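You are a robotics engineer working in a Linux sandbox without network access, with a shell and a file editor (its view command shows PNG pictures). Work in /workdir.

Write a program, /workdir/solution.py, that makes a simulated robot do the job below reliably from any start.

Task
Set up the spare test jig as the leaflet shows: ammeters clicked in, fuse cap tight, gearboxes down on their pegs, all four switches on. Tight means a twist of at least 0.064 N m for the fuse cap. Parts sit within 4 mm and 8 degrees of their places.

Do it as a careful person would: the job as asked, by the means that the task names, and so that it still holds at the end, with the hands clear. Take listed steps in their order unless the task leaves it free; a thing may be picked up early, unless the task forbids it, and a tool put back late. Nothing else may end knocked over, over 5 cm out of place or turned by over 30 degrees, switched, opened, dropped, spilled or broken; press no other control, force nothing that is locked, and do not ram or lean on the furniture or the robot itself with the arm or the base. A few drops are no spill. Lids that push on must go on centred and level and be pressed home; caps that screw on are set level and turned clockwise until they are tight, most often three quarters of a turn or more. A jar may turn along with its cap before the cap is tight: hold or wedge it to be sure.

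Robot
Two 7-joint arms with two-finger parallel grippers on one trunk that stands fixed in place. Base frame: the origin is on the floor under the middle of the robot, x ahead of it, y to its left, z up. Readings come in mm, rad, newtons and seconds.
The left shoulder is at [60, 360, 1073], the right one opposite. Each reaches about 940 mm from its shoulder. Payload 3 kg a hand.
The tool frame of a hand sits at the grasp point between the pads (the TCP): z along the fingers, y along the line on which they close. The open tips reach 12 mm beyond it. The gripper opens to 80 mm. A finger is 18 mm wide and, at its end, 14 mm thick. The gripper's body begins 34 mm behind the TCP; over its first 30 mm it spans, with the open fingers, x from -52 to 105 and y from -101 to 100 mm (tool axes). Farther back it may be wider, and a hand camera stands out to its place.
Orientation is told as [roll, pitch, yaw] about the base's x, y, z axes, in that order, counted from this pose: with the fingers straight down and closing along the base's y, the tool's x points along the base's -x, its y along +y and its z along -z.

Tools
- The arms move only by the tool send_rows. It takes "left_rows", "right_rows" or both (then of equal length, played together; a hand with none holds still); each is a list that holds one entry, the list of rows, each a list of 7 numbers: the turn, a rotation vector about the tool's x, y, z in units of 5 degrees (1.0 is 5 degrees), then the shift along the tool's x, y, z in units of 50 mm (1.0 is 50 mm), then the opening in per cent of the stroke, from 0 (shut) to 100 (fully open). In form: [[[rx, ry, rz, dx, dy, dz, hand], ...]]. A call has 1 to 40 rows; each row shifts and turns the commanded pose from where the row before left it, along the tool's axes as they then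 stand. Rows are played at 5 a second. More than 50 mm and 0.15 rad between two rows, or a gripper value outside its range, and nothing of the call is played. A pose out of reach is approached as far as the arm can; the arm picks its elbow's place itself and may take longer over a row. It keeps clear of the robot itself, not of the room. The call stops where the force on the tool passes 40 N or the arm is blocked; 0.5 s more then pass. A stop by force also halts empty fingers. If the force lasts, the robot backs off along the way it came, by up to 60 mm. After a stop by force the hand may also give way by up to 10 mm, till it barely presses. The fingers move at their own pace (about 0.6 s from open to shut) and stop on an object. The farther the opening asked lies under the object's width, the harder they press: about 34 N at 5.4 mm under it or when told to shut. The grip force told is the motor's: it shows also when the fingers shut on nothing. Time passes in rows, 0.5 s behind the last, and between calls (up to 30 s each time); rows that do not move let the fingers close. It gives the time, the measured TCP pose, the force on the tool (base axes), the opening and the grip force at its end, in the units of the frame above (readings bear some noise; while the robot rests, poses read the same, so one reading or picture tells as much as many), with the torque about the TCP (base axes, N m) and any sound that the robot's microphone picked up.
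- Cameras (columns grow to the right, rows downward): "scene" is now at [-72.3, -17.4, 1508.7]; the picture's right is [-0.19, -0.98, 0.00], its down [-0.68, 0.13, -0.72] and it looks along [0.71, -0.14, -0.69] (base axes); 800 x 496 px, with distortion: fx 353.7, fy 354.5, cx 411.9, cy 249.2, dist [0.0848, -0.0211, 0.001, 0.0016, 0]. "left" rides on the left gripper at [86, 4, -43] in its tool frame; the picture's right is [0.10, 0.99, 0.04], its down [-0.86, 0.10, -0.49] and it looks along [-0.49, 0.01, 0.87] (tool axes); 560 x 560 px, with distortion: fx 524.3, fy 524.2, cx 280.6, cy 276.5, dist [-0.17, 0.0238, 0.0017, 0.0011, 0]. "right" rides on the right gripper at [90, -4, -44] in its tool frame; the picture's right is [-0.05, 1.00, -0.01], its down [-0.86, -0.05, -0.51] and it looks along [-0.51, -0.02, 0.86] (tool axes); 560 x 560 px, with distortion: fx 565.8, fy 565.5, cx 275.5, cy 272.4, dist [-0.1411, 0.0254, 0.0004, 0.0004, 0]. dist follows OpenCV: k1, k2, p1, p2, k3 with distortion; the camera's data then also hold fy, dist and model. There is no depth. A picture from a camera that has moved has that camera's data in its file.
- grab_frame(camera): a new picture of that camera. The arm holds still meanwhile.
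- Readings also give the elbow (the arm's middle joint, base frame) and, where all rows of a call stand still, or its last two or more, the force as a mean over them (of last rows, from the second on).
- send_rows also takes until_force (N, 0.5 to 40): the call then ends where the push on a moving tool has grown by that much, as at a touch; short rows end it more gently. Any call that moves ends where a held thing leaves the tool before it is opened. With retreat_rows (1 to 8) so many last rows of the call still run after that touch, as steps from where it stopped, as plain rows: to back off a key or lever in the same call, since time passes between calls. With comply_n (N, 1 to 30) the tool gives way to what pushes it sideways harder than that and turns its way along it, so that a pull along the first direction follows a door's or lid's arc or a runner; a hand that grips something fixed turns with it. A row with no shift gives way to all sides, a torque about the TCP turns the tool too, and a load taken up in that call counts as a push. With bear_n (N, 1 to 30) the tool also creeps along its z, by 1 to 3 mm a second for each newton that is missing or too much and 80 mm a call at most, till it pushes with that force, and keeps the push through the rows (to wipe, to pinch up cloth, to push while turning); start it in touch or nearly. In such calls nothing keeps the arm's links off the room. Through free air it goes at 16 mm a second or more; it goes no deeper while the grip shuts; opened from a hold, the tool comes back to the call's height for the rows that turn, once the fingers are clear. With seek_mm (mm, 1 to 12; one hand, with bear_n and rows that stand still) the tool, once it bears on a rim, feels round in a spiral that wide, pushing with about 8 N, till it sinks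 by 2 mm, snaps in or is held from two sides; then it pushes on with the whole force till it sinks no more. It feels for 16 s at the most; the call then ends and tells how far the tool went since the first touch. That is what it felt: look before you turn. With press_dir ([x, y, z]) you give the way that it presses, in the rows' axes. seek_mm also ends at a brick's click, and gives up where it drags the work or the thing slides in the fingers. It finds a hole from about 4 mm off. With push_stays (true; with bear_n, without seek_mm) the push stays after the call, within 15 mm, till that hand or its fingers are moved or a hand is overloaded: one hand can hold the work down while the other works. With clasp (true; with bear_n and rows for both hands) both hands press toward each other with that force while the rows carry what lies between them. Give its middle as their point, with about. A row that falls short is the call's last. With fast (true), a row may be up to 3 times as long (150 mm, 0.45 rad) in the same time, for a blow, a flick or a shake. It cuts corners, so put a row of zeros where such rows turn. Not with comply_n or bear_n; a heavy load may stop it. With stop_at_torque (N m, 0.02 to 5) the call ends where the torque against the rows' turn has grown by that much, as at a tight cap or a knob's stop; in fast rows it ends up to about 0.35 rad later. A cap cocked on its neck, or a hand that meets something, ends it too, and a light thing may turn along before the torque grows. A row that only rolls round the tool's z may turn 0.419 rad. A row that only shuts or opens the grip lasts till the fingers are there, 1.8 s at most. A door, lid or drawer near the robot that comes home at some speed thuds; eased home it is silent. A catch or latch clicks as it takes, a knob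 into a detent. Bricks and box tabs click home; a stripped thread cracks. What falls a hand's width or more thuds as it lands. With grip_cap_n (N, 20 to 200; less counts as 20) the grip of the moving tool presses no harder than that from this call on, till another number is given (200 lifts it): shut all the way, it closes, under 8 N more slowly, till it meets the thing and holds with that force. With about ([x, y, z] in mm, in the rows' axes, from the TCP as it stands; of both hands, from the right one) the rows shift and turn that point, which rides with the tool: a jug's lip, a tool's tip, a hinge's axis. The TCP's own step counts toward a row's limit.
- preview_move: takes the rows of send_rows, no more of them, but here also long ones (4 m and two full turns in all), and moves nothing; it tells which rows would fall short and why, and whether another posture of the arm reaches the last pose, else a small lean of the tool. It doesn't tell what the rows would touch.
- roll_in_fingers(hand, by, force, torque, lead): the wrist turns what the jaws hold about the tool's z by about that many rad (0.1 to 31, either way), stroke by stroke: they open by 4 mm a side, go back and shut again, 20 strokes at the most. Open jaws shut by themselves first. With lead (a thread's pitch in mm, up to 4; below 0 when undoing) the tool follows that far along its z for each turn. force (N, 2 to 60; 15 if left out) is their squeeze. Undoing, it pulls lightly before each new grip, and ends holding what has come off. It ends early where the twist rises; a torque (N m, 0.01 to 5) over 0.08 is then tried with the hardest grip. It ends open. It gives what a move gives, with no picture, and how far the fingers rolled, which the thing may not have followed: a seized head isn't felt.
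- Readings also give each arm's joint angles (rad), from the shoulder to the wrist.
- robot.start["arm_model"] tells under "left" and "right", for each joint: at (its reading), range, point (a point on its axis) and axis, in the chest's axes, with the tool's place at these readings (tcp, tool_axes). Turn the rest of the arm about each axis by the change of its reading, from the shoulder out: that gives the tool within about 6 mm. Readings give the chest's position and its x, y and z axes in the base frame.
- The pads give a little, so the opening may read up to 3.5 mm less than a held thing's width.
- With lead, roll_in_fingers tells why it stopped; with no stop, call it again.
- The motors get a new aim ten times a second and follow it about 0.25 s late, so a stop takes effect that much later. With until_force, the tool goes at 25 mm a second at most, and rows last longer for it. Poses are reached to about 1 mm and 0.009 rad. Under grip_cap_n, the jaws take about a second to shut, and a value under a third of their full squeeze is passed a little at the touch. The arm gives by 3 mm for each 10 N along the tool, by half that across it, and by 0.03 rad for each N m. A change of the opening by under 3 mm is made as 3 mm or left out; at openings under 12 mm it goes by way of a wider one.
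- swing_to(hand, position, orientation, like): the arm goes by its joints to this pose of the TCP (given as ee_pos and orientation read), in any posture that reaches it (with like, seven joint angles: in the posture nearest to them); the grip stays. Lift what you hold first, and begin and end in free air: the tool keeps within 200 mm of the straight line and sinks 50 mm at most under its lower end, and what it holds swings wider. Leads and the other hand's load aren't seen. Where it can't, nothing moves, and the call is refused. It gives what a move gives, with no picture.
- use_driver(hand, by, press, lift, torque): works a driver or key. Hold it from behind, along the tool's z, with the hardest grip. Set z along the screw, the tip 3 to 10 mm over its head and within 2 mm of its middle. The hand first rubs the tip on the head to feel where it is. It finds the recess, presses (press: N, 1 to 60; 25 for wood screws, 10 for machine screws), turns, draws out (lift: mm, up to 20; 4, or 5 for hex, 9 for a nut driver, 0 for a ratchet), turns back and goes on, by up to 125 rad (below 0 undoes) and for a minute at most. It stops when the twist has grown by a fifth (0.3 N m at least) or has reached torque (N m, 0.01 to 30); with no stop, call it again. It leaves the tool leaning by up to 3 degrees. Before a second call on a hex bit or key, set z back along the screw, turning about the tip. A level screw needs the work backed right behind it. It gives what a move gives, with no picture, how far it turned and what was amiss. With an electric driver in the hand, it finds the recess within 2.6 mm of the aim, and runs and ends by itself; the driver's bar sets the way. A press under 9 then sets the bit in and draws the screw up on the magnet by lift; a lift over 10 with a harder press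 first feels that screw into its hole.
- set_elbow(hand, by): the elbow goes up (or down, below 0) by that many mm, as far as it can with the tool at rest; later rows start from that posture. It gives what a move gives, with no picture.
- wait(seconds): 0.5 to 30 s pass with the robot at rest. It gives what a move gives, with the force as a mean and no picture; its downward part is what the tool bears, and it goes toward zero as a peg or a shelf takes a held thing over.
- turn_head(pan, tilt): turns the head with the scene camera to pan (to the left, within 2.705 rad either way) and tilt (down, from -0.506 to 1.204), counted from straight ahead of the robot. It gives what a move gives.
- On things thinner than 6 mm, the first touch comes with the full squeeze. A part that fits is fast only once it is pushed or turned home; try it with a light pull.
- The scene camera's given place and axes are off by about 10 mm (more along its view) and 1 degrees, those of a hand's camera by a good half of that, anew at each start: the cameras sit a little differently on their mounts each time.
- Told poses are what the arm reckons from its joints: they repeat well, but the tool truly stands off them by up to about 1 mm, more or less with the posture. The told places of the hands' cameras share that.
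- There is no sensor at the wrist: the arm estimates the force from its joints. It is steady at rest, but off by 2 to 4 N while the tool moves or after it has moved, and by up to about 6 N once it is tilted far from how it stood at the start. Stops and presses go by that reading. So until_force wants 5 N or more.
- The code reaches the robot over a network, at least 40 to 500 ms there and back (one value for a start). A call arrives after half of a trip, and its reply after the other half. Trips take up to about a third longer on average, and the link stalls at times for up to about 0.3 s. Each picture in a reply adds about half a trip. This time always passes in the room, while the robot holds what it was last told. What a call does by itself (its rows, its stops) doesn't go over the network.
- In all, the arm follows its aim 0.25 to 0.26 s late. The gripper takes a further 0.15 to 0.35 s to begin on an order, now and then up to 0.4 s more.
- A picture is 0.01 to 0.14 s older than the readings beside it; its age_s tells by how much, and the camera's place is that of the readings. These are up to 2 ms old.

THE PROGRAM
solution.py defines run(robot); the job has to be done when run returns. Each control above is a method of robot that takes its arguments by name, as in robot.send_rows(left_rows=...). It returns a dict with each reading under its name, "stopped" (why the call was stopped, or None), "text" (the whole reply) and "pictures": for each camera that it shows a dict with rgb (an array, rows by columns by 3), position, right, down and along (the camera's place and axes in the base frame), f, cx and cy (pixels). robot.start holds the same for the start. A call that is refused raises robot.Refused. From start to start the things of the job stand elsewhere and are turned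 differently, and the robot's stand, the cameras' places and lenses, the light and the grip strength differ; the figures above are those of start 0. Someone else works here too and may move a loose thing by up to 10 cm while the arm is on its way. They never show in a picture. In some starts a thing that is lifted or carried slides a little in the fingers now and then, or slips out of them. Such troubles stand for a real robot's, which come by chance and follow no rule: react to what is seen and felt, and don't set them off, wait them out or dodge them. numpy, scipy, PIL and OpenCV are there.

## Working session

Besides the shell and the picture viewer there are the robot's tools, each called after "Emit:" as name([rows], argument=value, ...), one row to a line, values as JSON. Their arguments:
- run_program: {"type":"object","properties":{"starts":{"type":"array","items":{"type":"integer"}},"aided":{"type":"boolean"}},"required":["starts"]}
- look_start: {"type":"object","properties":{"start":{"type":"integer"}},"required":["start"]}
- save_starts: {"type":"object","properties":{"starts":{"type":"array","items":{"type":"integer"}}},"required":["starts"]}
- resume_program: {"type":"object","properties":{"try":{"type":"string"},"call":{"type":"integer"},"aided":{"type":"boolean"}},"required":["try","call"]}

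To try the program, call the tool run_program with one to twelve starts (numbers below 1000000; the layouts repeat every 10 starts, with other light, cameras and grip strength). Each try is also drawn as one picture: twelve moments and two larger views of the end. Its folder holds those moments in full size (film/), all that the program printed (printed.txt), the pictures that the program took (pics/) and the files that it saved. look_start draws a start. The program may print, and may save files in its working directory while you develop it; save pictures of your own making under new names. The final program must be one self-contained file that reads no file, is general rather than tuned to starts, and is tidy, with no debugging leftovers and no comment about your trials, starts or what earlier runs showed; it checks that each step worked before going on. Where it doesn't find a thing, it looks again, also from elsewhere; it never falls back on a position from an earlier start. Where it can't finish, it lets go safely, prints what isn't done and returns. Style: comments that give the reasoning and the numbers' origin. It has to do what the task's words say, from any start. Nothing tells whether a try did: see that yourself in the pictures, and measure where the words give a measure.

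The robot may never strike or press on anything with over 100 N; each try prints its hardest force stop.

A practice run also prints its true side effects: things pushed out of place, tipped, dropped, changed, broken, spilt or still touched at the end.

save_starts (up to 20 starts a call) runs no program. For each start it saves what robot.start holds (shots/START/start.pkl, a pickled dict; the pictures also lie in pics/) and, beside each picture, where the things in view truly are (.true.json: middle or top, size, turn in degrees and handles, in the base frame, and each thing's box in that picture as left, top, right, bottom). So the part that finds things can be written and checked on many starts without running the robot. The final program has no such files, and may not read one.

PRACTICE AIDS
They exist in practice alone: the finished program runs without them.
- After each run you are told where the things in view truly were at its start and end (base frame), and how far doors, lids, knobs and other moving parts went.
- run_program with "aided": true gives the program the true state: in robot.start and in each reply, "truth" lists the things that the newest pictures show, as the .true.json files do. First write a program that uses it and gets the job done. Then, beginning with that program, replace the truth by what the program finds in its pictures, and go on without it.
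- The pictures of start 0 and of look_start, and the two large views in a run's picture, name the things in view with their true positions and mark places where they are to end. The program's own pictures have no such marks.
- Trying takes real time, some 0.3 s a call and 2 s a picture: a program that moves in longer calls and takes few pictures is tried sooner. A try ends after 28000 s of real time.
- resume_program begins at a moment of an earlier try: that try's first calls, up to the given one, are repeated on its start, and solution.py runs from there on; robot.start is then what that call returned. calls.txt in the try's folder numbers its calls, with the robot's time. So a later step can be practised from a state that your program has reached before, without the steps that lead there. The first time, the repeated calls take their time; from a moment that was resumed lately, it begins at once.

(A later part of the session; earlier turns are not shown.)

```bash
cd /workdir && cat src/47_kinds.py src/60_cell.py
```

```text
# ---------------------------------------------------------------------------
# The three kinds of part: how each lies, is held and is seated.
# ---------------------------------------------------------------------------

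class Grasps:
    """Tool poses in a part's axes, with the part's width there and a cost for a poor hold."""

    def __init__(self, poses, widths, costs, openings=None):
        self.poses, self.widths, self.costs = poses, widths, costs
        self.openings = np.minimum(widths + 10, STROKE) if openings is None else openings

    def __len__(self):
        return len(self.poses)

    def __getitem__(self, index):
        return Grasps(self.poses[index], self.widths[index], self.costs[index], self.openings[index])

    def spun(self, spins):
        grasps = self[np.tile(np.arange(len(self)), len(spins))]
        grasps.poses = np.repeat(spins, len(self), 0) @ grasps.poses
        return grasps


class Kind:
    """What the subclasses give, in model measures:

    spans: boxes round the part.  level: the height at which it shows best from above.
    rests: its usual ways to lie.  twin_turns: turns under which it looks much the same.
    holds: rows of closing axis, width, grasp point and cost; each is taken from all round that axis.
    sure_enough: the rating from which a fit is believed; chance fits to shadows stay under it.
    """

    spins = np.eye(4)[None]  # turns that leave the part as it is
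    passable = True  # big enough for two hands at once

    def __init__(self, scale):
        self.scale, self.rng = scale, np.random.default_rng(0)
        self.shape = Shape(self.solids(), scale, 2.5)
        self.boxes = Boxes.spanning(self.spans, scale)
        corners = np.concatenate([corners for _, corners in self.shape.solids])
        self.hull = corners[ConvexHull(corners).vertices]
        self.centre = (corners.min(0) + corners.max(0)) / 2
        self.size = np.ptp(corners, axis=0).max() / 2
        self.marks = np.stack(grid(*zip(corners.min(0), corners.max(0))), 1)
        self.twins = [turn(axis, degrees, np.multiply(about, scale)) for axis, degrees, about in self.twin_turns]
        self.sketches = Sketches(self.shape, self.centre, 0.2 * self.size + 1)
        self.grasps = self.all_grasps()

    def all_grasps(self):
        angles, rolls = grid(np.arange(0, 360, 10), (0, 180))
        poses = [shift(np.multiply(point, self.scale)) @ turn(axis, angles) @ frame(np.roll(axis, 1), np.roll(axis, 2))
                 @ turn(EZ, rolls) for axis, _, point, _ in self.holds]
        widths, costs = (np.repeat([hold[k] for hold in self.holds], len(angles)) for k in (1, 3))
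        grasps = Grasps(np.concatenate(poses), widths * self.scale, costs)
        camera = CAMERA_CASE.at(USUAL_MOUNT).grown(4)
        room = (HAND_BODY + camera).at(grasps.poses).gap(self.boxes) - 2
        for back in (0, 15, 30):
            room = np.minimum(room, finger_boxes(grasps.openings).at(grasps.poses @ shift(-back * EZ)).gap(self.boxes))
        return grasps[room > 1]

    def makeshifts(self, T, promising):
        """Grasps for a part at T that lies in a tight or far place: askew, with the tips only, barely open.

        promising(tool poses) weeds out the hopeless ones early.
        """
        count = 40000
        neat = self.grasps.spun(self.spins)
        neat = neat[self.rng.choice(np.nonzero((T @ neat.poses)[:, 2, 2] < -0.3)[0], count)]
        steps = self.rng.uniform([-4, 0, -13, -1, -0.1, -1], [4, 0, 2, 1, 0.1, 1], (count, 6))
        steps[:, [3, 5]] *= np.radians(self.skews)
        poses = nudged(neat.poses, steps)
        costs = neat.costs + 2 + 4 * ((np.degrees(steps[:, [3, 5]]) / self.skews) ** 2).sum(1)
        order = np.argsort(costs + self.rng.uniform(0, 6, count))
        order = order[promising(T @ poses[order])][:4000]
        poses, costs = poses[order], costs[order]
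        points, normals, _ = self.shape.skin(self.size ** 2 / 120)
        x, y, z = np.moveaxis(np.float32(apply(inverse(poses), points)), -1, 0)
        facing = poses[:, :3, 1] @ normals.T
        # The shanks stand back from the pads, so they leave the part more room.
        passed = np.where((abs(x) < 10.5) & (z < 12.5), np.interp(z, (-16, -15, -9, -8), (6, 2, 2, 0)), 200)
        high, low = (y - passed).max(1), (y + passed).min(1)
        on_pad = (abs(x) < 8) & (z > -8) & (z < 10)
        covered = np.minimum((on_pad & (facing > 0.65)).sum(1), (on_pad & (facing < -0.65)).sum(1)) * self.size ** 2 / 120
        poses = poses @ shift(np.outer(high + low, EY / 2))
        clearance = np.minimum(self.rng.uniform(4, 10, len(poses)), STROKE - (high - low))
        grasps = Grasps(poses, neat.widths[order], costs + 8 * self.size / (covered + 1) + 8 / np.maximum(clearance, 1),
                        high - low + clearance)
        return grasps[(covered > 0.025 * self.size ** 2) & (clearance > 3.5) & (HAND_BODY.at(poses).gap(self.boxes) > 3)]

    def awkwardness(self, grasps):
        """A push into the seat twists the part in the fingers the more, the farther they are off its line."""
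        return norm(grasps.poses[:, :2, 3] - np.multiply(self.push_line, self.scale), axis=1) / 6

    def lowest(self, T):
        return (T[..., 2, :3] @ self.hull.T).min(-1) + T[..., 2, 3]

    def difference(self, A, B):
        """How far (mm) the part's corners lie apart between two poses, on average."""
        return norm(apply(A, self.marks) - apply(B, self.marks), axis=-1).mean(-1)


class Ammeter(Kind):
    name, solids, level, sure_enough = "ammeter", staticmethod(ammeter_solids), 26, 0.57
    spans = [(-32, 32, -14.6, -1.5, 0, 58.2), (-29.7, 29.7, -1.5, 13.4, 0.3, 54.5), (-11.5, 11.5, -2, 2, -13.7, 0)]
    rests = turn(EX, [90, 90, 90, -90, -90, 0])
    twin_turns = [(EY, degrees, (0, 0, 28)) for degrees in (90, 180, 270)]
    holds = ([(EX, 64, (0, y, z), cost) for y, cost in ((-6, 0), (-0.5, 0.7), (3, 2)) for z in (11, 20, 32, 40, 47)]
             + [(EY, 28, (x, -0.6, z), 0.3 + abs(x) / 30) for x in (-20, 0, 20) for z in (11, 28, 44)]
             + [(EZ, 58.2, (x, y, 29.1), cost) for x in (-23, 23) for y, cost in ((-6, 1), (-0.5, 1.7), (3, 3))]
             + [(EX, 59.4, (0, 11.5, z), 1.5) for z in (11, 28, 44)] + [(EX, 64, (0, -14, z), 1) for z in (11, 28, 44)]
             + [(EZ, 58.2, (0, -15, 29.1), 2), (EZ, 54.2, (0, 15, 27.4), 2.5)])
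    push_line, skews = (0, 0), (22, 20)
    hover = 19  # how high it is held over its seat: the pins are 13.7 long

    @staticmethod
    def seats(jig):
        return [jig.at(x, SOCKET_Y, SOCKET_TOP) for x in BAYS]

    @staticmethod
    def evidence(view):
        """Black from behind; from the front colourless and full of print."""
        bright = view.look[..., 0]
        busy = cv2.blur(np.minimum(abs(bright - cv2.blur(bright, (7, 7))), 0.05), (21, 21))
        return np.maximum(darkness(view.look), np.minimum(ramp(busy, 0.008, 0.024), -yellowness(view.look)))


class Cap(Kind):
    name, solids, level, sure_enough = "fuse cap", staticmethod(cap_solids), 14, 0.62
    spans = [(-10.3, 10.3, -6, 6, 0, 14.7), (-6, 6, -10.3, 10.3, 0, 14.7), (-5, 5, -5, 5, -7.9, 0),
             (-2.4, 2.4, -2.4, 2.4, -22.3, -7.9)]
    rests = turn(EX, [90, 90, 70, 180])
    twin_turns = [(axis, degrees, (0, 0, 7)) for axis in (EX, EY) for degrees in (90, -90)] + [(EX, 180, (0, 0, 7))]
    holds = ([(EX, 20.7, (0, y, z), cost + (z != 9)) for y, cost in ((0, 0), (4.5, 0.5), (7, 1.5)) for z in (2, 9, 15)]
             + [(EZ, 37, (0, y, -3.8), 2) for y in (0, 4)])
    spins = turn(EZ, np.arange(0, 360, 10))
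    push_line, skews, passable = (0, 0), (25, 40), False
    hover = 27

    def __init__(self, scale):
        super().__init__(scale)
        self.marks *= EZ  # it is round: only its axis counts

    @staticmethod
    def seats(jig):
        return [jig.at(*NECK, NECK_TOP + 3)]

    @staticmethod
    def evidence(view):
        return darkness(view.look)


class Gearbox(Kind):
    name, solids, level, sure_enough = "gearbox", staticmethod(gearbox_solids), 45, 0.5
    spans = [(-13.1, 13.1, -8.3, 46.6, 0, 35), (-13.2, 13.2, -8.3, 54.2, 35, 69), (-15.9, 13.1, -54.4, -8.3, 9, 62),
             (-13.2, 13.2, -35, 23, 62, 77), (13, 22.7, -27.9, -8, 48, 64.5), (13, 19.4, -6.5, 12, 51.5, 69.7)]
    rests = np.array([np.eye(4)] * 4 + [turn(EY, 90), turn(EY, -90)])
    twin_turns = [(EZ, 180, (0, 0, 0))]
    holds = ([(EX, 26.4, (0, y, z), cost) for y, z, cost in ((27, 54, 0), (27, 61, 0.3), (38, 48, 0.7), (40, 58, 1),
                                                             (34, 26, 0.5), (32, 13, 0.5), (8, 13, 0.5))]
             + [(EX, 28, (-0.8, y, z), 3) for y, z in ((-42, 52), (-41, 40), (-34, 28))]
             + [(EZ, width, (x, y, z), 4) for width, y, z in ((70.5, 36, 35.2), (66, -30, 41)) for x in (-5, 5)])
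    push_line, skews = (0, 19.5), (38, 40)
    hover = 30

    @staticmethod
    def seats(jig):
        return [jig.at(x, PEGS_Y[0] - 3, 80) for x in BAYS]

    @staticmethod
    def evidence(view):
        return yellowness(view.look)


class Part:
    def __init__(self, kind, T):
        self.kind, self.T = kind, T
        self.seat = None  # the number of its seat, once it is in

    @property
    def middle(self):
        return apply(self.T, self.kind.centre)

# ---------------------------------------------------------------------------
# The robot at the bench, and what it knows of the things there.
# ---------------------------------------------------------------------------

# The trunk with the head, and the pillars that carry the shoulders, in the base frame.
TRUNK = Boxes.spanning([(-300, 60, -200, 200, 0, 1650), (-100, 170, -480, 480, 0, 1000)])


class Cell:
    def __init__(self, robot):
        self.robot, self.readings = robot, robot.start
        self.hands = [Hand(self, "left"), Hand(self, "right")]
        self.head = Camera()
        self.jig = None
        self.leaflet = None
        self.holder = self.tray = Boxes()
        self.kinds = self.ammeter = self.cap = self.gearbox = None
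        self.parts = []
        self.surveyed = False

    def call(self, control, **arguments):
        self.readings = getattr(self.robot, control)(**arguments)
        return self.readings

    def fixtures(self):
        """Boxes round what stays where it is: bench, jig and leaflet."""
        if not self.jig:
            return Boxes.spanning([(350, 1500, -1500, 1500, 0, USUAL_BENCH_HEIGHT + 150)])
        # The bench begins at most 100 mm before the switches; the next bench has tall things on it.
        boxes = Boxes.spanning([(-1500, 1500, -100, 900, -60, 0), (740, 1500, -100, 900, 0, 140),
                                (700, 1500, 230, 900, 0, 330)]).at(self.jig.T) + self.jig.boxes
        return boxes + (self.leaflet or Boxes.spanning([(-330, 380, 290, 600, 0, 310)]).at(self.jig.T))

    def things(self, without=None):
        """Boxes round the holder and the parts that no hand holds."""
        held = [hand.load for hand in self.hands]
        return sum((part.kind.boxes.at(part.T) for part in self.parts if part not in held + [without]), self.holder)

    def hiders(self, without=None):
        """What may stand between a camera and a part."""
        return self.jig.boxes + (self.leaflet or Boxes()) + self.things(without)

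    def obstacles(self, without=None):
        boxes = self.fixtures() + TRUNK + self.tray + self.things(without)
        if self.jig and not self.surveyed:
            boxes += Boxes.spanning([(-650, 650, -100, 450, 0, 100)]).at(self.jig.T)
        return boxes

    def loose(self, kind):
        return [part for part in self.parts if part.kind is kind and part.seat is None]

    def open_seats(self, kind):
        taken = [part.seat for part in self.parts if part.kind is kind]
        return [seat for seat in range(len(kind.seats(self.jig))) if seat not in taken]

    def nearer_hand(self, place):
        return min(self.hands, key=lambda hand: norm(hand.arm.shoulder - place))

    # -- the first look -----------------------------------------------------

    def head_view(self):
        return View(self.robot.grab_frame(camera="scene")["pictures"]["scene"], self.head,
                    self.hands[0].room_taken() + self.hands[1].room_taken())

    def find_jig(self):
        for hand in self.hands:
            hand.park()
        pan, tilt = self.readings["head pan, tilt"]
        for other_pan in (pan + 0.5, pan - 0.5, pan):
            self.jig = spot_jig(self.head_view())
            if self.jig:
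                return
            self.call("turn_head", pan=other_pan, tilt=tilt)
        raise Setback("the jig isn't to be seen")

    def tour(self, hand, swerve=0):
        """Pictures of a hand's half of the bench, so that every spot is seen from two sides or more."""
        # Target (x, y), distance, bearing and dip for the right hand; the left mirrors them.
        stops = [(400, 40, 480, -30, 62), (400, 290, 480, -25, 62), (120, 130, 300, -50, 55), (60, 200, 460, 0, 70),
                 (130, 90, 280, 5, 78), (110, 170, 280, 35, 48), (150, 270, 380, 70, 62), (400, 290, 460, 35, 62),
                 (400, 40, 460, 45, 62), (260, 40, 440, 0, 78)]
        mirror = -hand.arm.side
        views = [hand.look_at(self.jig.point(mirror * x, y, 50), distance, self.jig.bearing + mirror * bearing + swerve, dip)
                 for x, y, distance, bearing, dip in stops]
        return [view for view in views if view]

    def survey(self):
        self.find_jig()
        views = []
        for hand in self.hands:
            own = self.tour(hand)
            hand.park()
            hand.camera.bench_rgb = bench_colour(self.jig, own)
            for view in own:
                view.balance(hand.camera.bench_rgb)
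            views += own
        deck = apply(self.jig.T, self.jig.scale * np.stack(grid(range(-180, 181, 40), range(0, 221, 40), [DECK]), 1))
        of_jig = [view for hand in self.hands for view in sorted(
            (view for view in views if view.camera is hand.camera),
            key=lambda view: -view.sees(deck).mean() / norm(view.eye - deck.mean(0)) ** 2)[:4]]
        self.jig, shares = calibrate(self.jig, of_jig, rough=True)
        note("jig", self.jig.T[:3, 3], self.jig.scale, np.array(shares), [views.index(v) for v in of_jig])  #DEV
        if np.median(shares) < 0.6:
            raise Setback("the jig's edges don't fit the pictures")
        plan = Plan(self.jig, views, 4, self.jig.boxes)
        self.leaflet = find_leaflet(plan, self.jig.boxes)
        self.holder, self.tray = find_holder(plan, self.jig.boxes), find_tray(plan)
        self.kinds = self.gearbox, self.ammeter, self.cap = [kind(self.jig.scale) for kind in (Gearbox, Ammeter, Cap)]
        self.find_missing(views, self.kinds)
        self.surveyed = True

    # -- keeping track ------------------------------------------------------

    def missing(self, kind):
        return len(self.open_seats(kind)) - len(self.loose(kind))

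    def find_missing(self, views, kinds):
        for kind in kinds:
            if self.missing(kind):
                lookalike = self.holder if kind is self.gearbox else self.tray
                self.parts += [Part(kind, T) for T in find_parts(kind, self.missing(kind), self.jig, views,
                                                                 self.hiders(), lookalike)]

    def look_round(self, hand, place, distance, sides=(-35, 35), dip=55):
        """Pictures of a place from several sides."""
        away = place - hand.arm.shoulder
        views = []
        for side in sides:
            view = hand.look_at(place, distance, np.degrees(np.arctan2(away[1], away[0])) + side, dip, views)
            views += [view] if view else []
        return views

    def review(self, views):
        """Refit the loose parts that these views show; those that are gone are struck off and returned."""
        gone = []
        for part in [part for kind in self.kinds for part in self.loose(kind)]:
            kind, hiders = part.kind, self.hiders(part)
            showing = [view for view in views if view.sees(apply(part.T, kind.hull), hiders).mean() > 0.6]
            if len(showing) > 1:
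                chosen = best_views(showing, part.middle, 0.7 * kind.size, hiders) if len(showing) > 4 else showing
                T, sure = settle(kind, part.T, chosen, hiders)
                note("  review", kind.name, part.middle, sure, kind.difference(T, part.T))  #DEV
                if sure < kind.sure_enough + 0.08 or kind.difference(T, part.T) > 3:
                    T, sure = max((T, sure), search_pose(kind, part.middle, chosen, self.jig.bench, hiders),
                                  key=lambda fit: fit[1])
                    note("    searched", sure, kind.difference(T, part.T))  #DEV
                if sure > kind.sure_enough - 0.05:
                    part.T = T
                else:
                    self.parts.remove(part)
                    gone.append(part)
        show("review", views, [(p.kind.shape, p.T) for p in self.parts])  #DEV
        return gone

    def inspect(self, part):
        """Look closely at a part and its neighbours; look more widely for any that has been moved."""
        hand = self.nearer_hand(part.middle)
        for gone in self.review(self.look_round(hand, part.middle, 270)):
            if self.missing(gone.kind):
                self.find_missing(self.look_round(hand, gone.middle, 400, (40, 0, -40), 62), [gone.kind])
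```

```bash
cd /workdir && cat src/50_hand.py
```

```text
# ---------------------------------------------------------------------------
# Moving: one hand with its arm and camera.
# ---------------------------------------------------------------------------

class Setback(Exception):
    """A step didn't work; the caller looks again and tries anew."""


class Hand:
    def __init__(self, cell, name):
        self.cell, self.name = cell, name
        start = cell.robot.start
        self.arm = Kinematics(start["arm_model"][name], start["chest position"])
        self.camera = Camera()
        self.told_mounts = [inverse(self.tool) @ told_pose(start["pictures"][name])]
        self.opening = min(self.width, STROKE)
        self.load = None  # the part in the fingers
        self.load_pose = None  # and its pose in tool axes
        # Beside the head camera's view of the bench and out of the other arm's way.
        self.rest = pose(TOOL_DOWN, self.arm.shoulder + [320, self.arm.side * 200, 50])

    @property
    def other(self):
        return next(hand for hand in self.cell.hands if hand is not self)

    def reading(self, what):
        return np.array(self.cell.readings[f"{self.name}_{what}"], float)

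    @property
    def tool(self):
        return pose(Rotation.from_euler("xyz", self.reading("orientation")).as_matrix() @ TOOL_DOWN,
                    self.reading("ee_pos"))

    @property
    def joints(self):
        return self.reading("joint angles")

    @property
    def width(self):
        return float(self.reading("gripper_width"))

    @property
    def force(self):
        return self.reading("contact_force")

    @property
    def told_mount(self):
        mean = np.mean(self.told_mounts, 0)
        return frame(mean[:3, 2], mean[:3, 0], mean[:3, 3])

    @property
    def mount(self):
        """The camera's pose in tool axes."""
        return self.told_mount @ self.camera.correction

    @property
    def body(self):
        """The hand without its fingers, in tool axes."""
        return HAND_BODY + CAMERA_CASE.at(self.mount)

    def boxes(self):
        """The hand as it is now, with its load, in tool axes."""
        boxes = finger_boxes(self.width) + self.body
        return boxes + self.load.kind.boxes.at(self.load_pose) if self.load else boxes

    def room_taken(self):
        return self.boxes().at(self.tool) + self.arm.link_boxes(self.joints)

    def effort(self, paths, openings, obstacles):
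        """How awkward it is to work along short paths (n x steps x 4 x 4); inf where it can't be done.

        It adds up the arm's strain and the lack of room, and also gives the posture at the first step.
        """
        cost, postures = np.zeros(len(paths)), np.zeros((len(paths), 7))
        openings, places = np.broadcast_to(openings, cost.shape), paths[..., :3, 3].reshape(-1, 3)
        cost[(self.arm.slack(paths) < 2).any(1)] = np.inf
        if not np.isfinite(cost).any():
            return cost, postures
        middle, extent = places.mean(0), norm(np.ptp(places, axis=0))

        def charge(gap, least, easy):
            return np.where(gap < least, np.inf, 3 * (np.maximum(easy - gap, 0) / (easy - least)) ** 2)

        for step in range(paths.shape[1]):
            weight = 0.1 if step else 1
            ok = np.isfinite(cost)
            cost[ok] += weight * charge(finger_boxes(openings[ok]).at(paths[ok, step]).gap(
                obstacles.near(middle, extent + 90), 5), 1, 5)
            ok = np.isfinite(cost)
            cost[ok] += weight * charge(self.body.at(paths[ok, step]).gap(obstacles.near(middle, extent + 200), 15), 3, 15)
            ok = np.isfinite(cost)
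            q, strain = self.arm.solve(paths[ok, step], postures[ok] if step else None, 20)
            cost[ok] += weight * (strain + charge(self.arm.link_boxes(q).gap(obstacles), 10, 40))
            if not step:
                postures[ok] = q
        return cost, postures

    # -- rows ---------------------------------------------------------------

    def play(self, rows, **options):
        return self.cell.call("send_rows", **{self.name + "_rows": [rows]}, **options)

    def rows_along(self, path, step=40.0, step_angle=0.12):
        """Rows from the measured pose through the poses of the path."""
        rows, T = [], self.tool
        for goal in path:
            spin, way = rotation_vector(inverse(T) @ goal), goal[:3, 3] - T[:3, 3]
            count = int(max(norm(way) / step, norm(spin) / step_angle)) + 1
            for k in range(count):
                R = T[:3, :3] @ rotation(spin * k / count)
                rows.append(np.r_[np.degrees(spin) / count / 5, way @ R / count / 50,
                                  100 * self.opening / STROKE].tolist())
            T = goal
        return rows

    def glide(self, *path, step=40.0, step_angle=0.12, **options):
        """Move in straight lines through the poses. Gives why it stopped, or None."""
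        rows = self.rows_along(path, step, step_angle)
        for first in range(0, len(rows), 40):
            stopped = self.play(rows[first:first + 40], **options)["stopped"]
            if stopped:
                return stopped
        return None

    def hold_still(self, rows=1, **options):
        return self.play([[0, 0, 0, 0, 0, 0, 100 * self.opening / STROKE]] * rows, **options)

    def grip(self, opening, **options):
        self.opening = float(np.clip(opening, 0, STROKE))
        self.hold_still(**options)

    def settle_at(self, T):
        """Friction leaves the arm up to 1 mm short of its aim; small further steps take that out."""
        for _ in range(3):
            distance, angle = apart(self.tool, T)
            if distance < 0.3 and angle < 0.3:
                break
            self.glide(T, step=10, step_angle=0.06)

    # -- taking and letting go ----------------------------------------------

    def reach_in(self, T):
        """Put the open fingers round a thing; they stop, and come out again, if they run into something."""
        entry = self.tool
        stopped = self.glide(T @ shift(-45 * EZ), step=15, step_angle=0.06) or self.glide(T, step=5, until_force=9)
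        note("  reach", stopped, (inverse(T) @ self.tool)[:3, 3], apart(T, self.tool)[1], self.force)  #DEV
        if apart(self.tool, T)[0] > 4:
            self.glide(entry, step=10)
            raise Setback("the fingers met something on the way in")
        if not stopped:
            self.settle_at(T)

    def take(self, part, width):
        opening = self.opening
        self.grip(0)
        note("  shut", self.width, width, self.reading("gripper_force"), self.force)  #DEV
        if self.width < 0.6 * width - 3:
            self.grip(opening)
            self.glide(self.tool @ shift(-60 * EZ), step=15)
            raise Setback(f"the fingers missed the {part.kind.name}")
        self.load, self.load_pose, self.load_width = part, inverse(self.tool) @ part.T, self.width

    def check_load(self):
        if self.load and self.width < 3:
            part, self.load = self.load, None
            self.cell.parts.remove(part)
            raise Setback(f"the {part.kind.name} slipped out of the fingers")

    def lift_clear(self):
        """Rise by the straight way that leaves the most room, drawing in where the arm is stretched."""
        T, obstacles = self.tool, self.cell.obstacles()
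        inward = unit((self.arm.shoulder - T[:3, 3]) * [1, 1, 0])
        ways = 60 * unit([EZ, EZ - T[:3, 2], -T[:3, 2], EZ + 0.3 * inward, EZ + 0.3 * T[:3, 1], EZ - 0.3 * T[:3, 1]])
        paths = shift(ways[:, None] * np.linspace(0.15, 1, 6)[:, None]) @ T
        merit = self.boxes().at(paths).gap(obstacles, 12).sum(1) + np.minimum(self.arm.slack(paths), 20).sum(1) / 4
        if self.glide(paths[merit.argmax(), -1], step=12):
            raise Setback("something held the hand down")

    def let_go(self):
        self.grip(self.width + 11)
        self.load = None
        self.glide(self.tool @ shift(-25 * EZ), self.tool @ shift(-70 * EZ), step=12)

    # -- free air -----------------------------------------------------------

    def room_at(self, q, obstacles):
        """Least gap between the obstacles and this arm with hand and load, for postures q."""
        return (self.boxes().at(self.arm.forward(q)[0]) + self.arm.link_boxes(q)).gap(obstacles)

    def load_depth(self, q):
        """How far behind the row of switches the load would be."""
        if not self.load:
            return np.full(len(q), np.inf)
        return apply(inverse(self.cell.jig.T) @ self.arm.forward(q)[0] @ self.load_pose, self.load.kind.centre)[:, 1]

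    def route(self, start, goal, obstacles):
        """Postures that lead clear from start to goal by straight swings of the joints, or None.

        The stations are both ends raised or drawn back and some high places; legs are checked lazily.
        """
        ends = self.arm.forward(np.array([start, goal]))[0]
        nodes = [start, goal]
        for T, q in zip(ends, (start, goal)):
            inward = unit((self.arm.shoulder - T[:3, 3]) * [1, 1, 0])
            moves = [-60 * T[:3, 2], -140 * T[:3, 2], 70 * EZ, 120 * EZ + 60 * inward, 200 * EZ + 150 * inward,
                     100 * EZ + 150 * self.arm.side * EY]
            found, strain = self.arm.solve(shift(moves) @ T, q)
            nodes += list(found[np.isfinite(strain)])
        rest = self.arm.solve(self.rest)[0][0]
        nodes = np.array(nodes + [rest, (2 * rest + start + goal) / 4])
        lengths = abs(nodes[:, None] - nodes).max(2) + 0.6
        # 25 mm all along, except that near an end the gap may shrink to what it is there.
        needs = np.r_[np.minimum(self.room_at(nodes[:2], obstacles) - 2, 25), np.full(len(nodes) - 2, 25.0)]
        # A load stays over the bench, so that nothing can fall to the floor.
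        least_depth = min(20, *(self.load_depth(nodes[:2]) - 15))
        checked = set()
        while True:
            total, before = dijkstra(lengths, indices=0, return_predecessors=True)
            if not np.isfinite(total[1]):
                return None
            order = [1]
            while order[0]:
                order.insert(0, before[order[0]])
            for a, b in zip(order, order[1:]):
                if (a, b) in checked:
                    continue
                q = np.linspace(nodes[a], nodes[b], int(lengths[a, b] * 20))
                need = np.minimum(needs[a] + 80 * abs(q - q[0]).max(1), needs[b] + 80 * abs(q - q[-1]).max(1))
                if (self.room_at(q, obstacles) < np.minimum(need, 25)).any():
                    lengths[a, b] = lengths[b, a] = np.inf
                lengths[a, b] += max(least_depth - self.load_depth(q).min(), 0) / 10
                checked.add((a, b))
                break
            else:
                return nodes[order]

    def swing(self, q):
        T = self.arm.forward(q)[0]
        orientation = Rotation.from_matrix(T[:3, :3] @ TOOL_DOWN).as_euler("xyz")
        try:
            return self.cell.call("swing_to", hand=self.name, position=T[:3, 3].tolist(),
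                                  orientation=orientation.tolist(), like=q.tolist())["stopped"]
        except self.cell.robot.Refused:
            count = int(abs(q - self.joints).max() * 10) + 2
            return self.glide(*self.arm.forward(np.linspace(self.joints, q, count)[1:])[0])

    def travel(self, T, near=None):
        """Go through free air to the pose T, in a posture like `near`."""
        goal, strain = self.arm.solve(T, self.joints if near is None else near, 0.15 if near is None else 3.0)
        if not np.isfinite(strain[0]):
            raise Setback("a pose is out of reach")
        stations = self.route(self.joints, goal[0], self.cell.obstacles() + self.other.room_taken())
        if stations is None and not self.other.load and not self.other.resting and T is not self.rest:
            self.other.park()
            stations = self.route(self.joints, goal[0], self.cell.obstacles() + self.other.room_taken())
        if stations is None:
            raise Setback("no clear way to a pose")
        for q in stations[1:]:
            stopped = self.swing(q)
            self.check_load()
            if stopped:
                raise Setback(f"stopped on the way: {stopped}")
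        distance, angle = apart(self.tool, T)
        if distance > 6 or angle > 3:
            raise Setback("the arm fell short of a pose")

    @property
    def resting(self):
        return apart(self.tool, self.rest)[0] < 20

    def park(self):
        if not self.resting:
            self.travel(self.rest)

    # -- pictures -----------------------------------------------------------

    def snap(self):
        picture = self.cell.robot.grab_frame(camera=self.name)["pictures"][self.name]
        self.told_mounts.append(inverse(self.tool) @ told_pose(picture))
        fingers = [finger_boxes(hand.width).grown(2).at(hand.tool) for hand in self.cell.hands]
        other = self.other
        return View(picture, self.camera,
                    fingers[0] + fingers[1] + other.body.grown(3).at(other.tool) + other.arm.link_boxes(other.joints))

    def look_at(self, target, distance, bearing, dip, unlike=()):
        """A picture of the target from as near the wished side as the arm gets with a free sight.

        bearing is the direction of view about z and dip its slope, in degrees. It keeps away from
        the directions of the views in `unlike`. Gives None if there is no such place.
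        """
        bearings, dips, distances, rolls = grid(bearing + np.arange(-75, 76, 15), np.arange(10, 86, 7.5),
                                                distance * np.array([0.85, 1, 1.25, 1.6]), (-40, 0, 40))
        sights = turn(EZ, bearings) @ turn(EY, dips)
        along = sights[:, :3, 0]
        cameras = frame(along, sights[:, :3, 1], target - along * distances[:, None]) @ turn(EZ, rolls)
        wished = (turn(EZ, bearing) @ turn(EY, dip))[:3, 0]
        cost = (12 * np.arccos(np.clip(along @ wished, -1, 1)) + 10 * abs(np.log(distances / distance))
                + abs(rolls) / 20 + abs(bearings - bearing) / 60)
        for view in unlike:
            cost += 30 * np.maximum(0.6 - np.arccos(np.clip(along @ unit(target - view.eye), -1, 1)), 0)
        tools = cameras @ inverse(self.mount)
        obstacles = self.cell.obstacles() + self.other.room_taken()
        hiders = self.cell.fixtures() + self.other.body.at(self.other.tool) + self.other.arm.link_boxes(self.other.joints)
        for length in np.unique(distances):
            beam = Boxes.spanning([(-8, 8, -8, 8, 0, length - 45)]).at(cameras[distances == length])
            cost[distances == length] += 15 * (beam.gap(hiders, 1) < 0)
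        q, strain = self.arm.solve(tools, self.joints)
        best = np.argsort(cost + strain)[:120]
        best = best[np.isfinite(strain[best])]
        for k in best[self.room_at(q[best], obstacles) > 30][:3]:
            try:
                self.travel(tools[k], q[k])
                return self.snap()
            except Setback:
                continue
        return None
```

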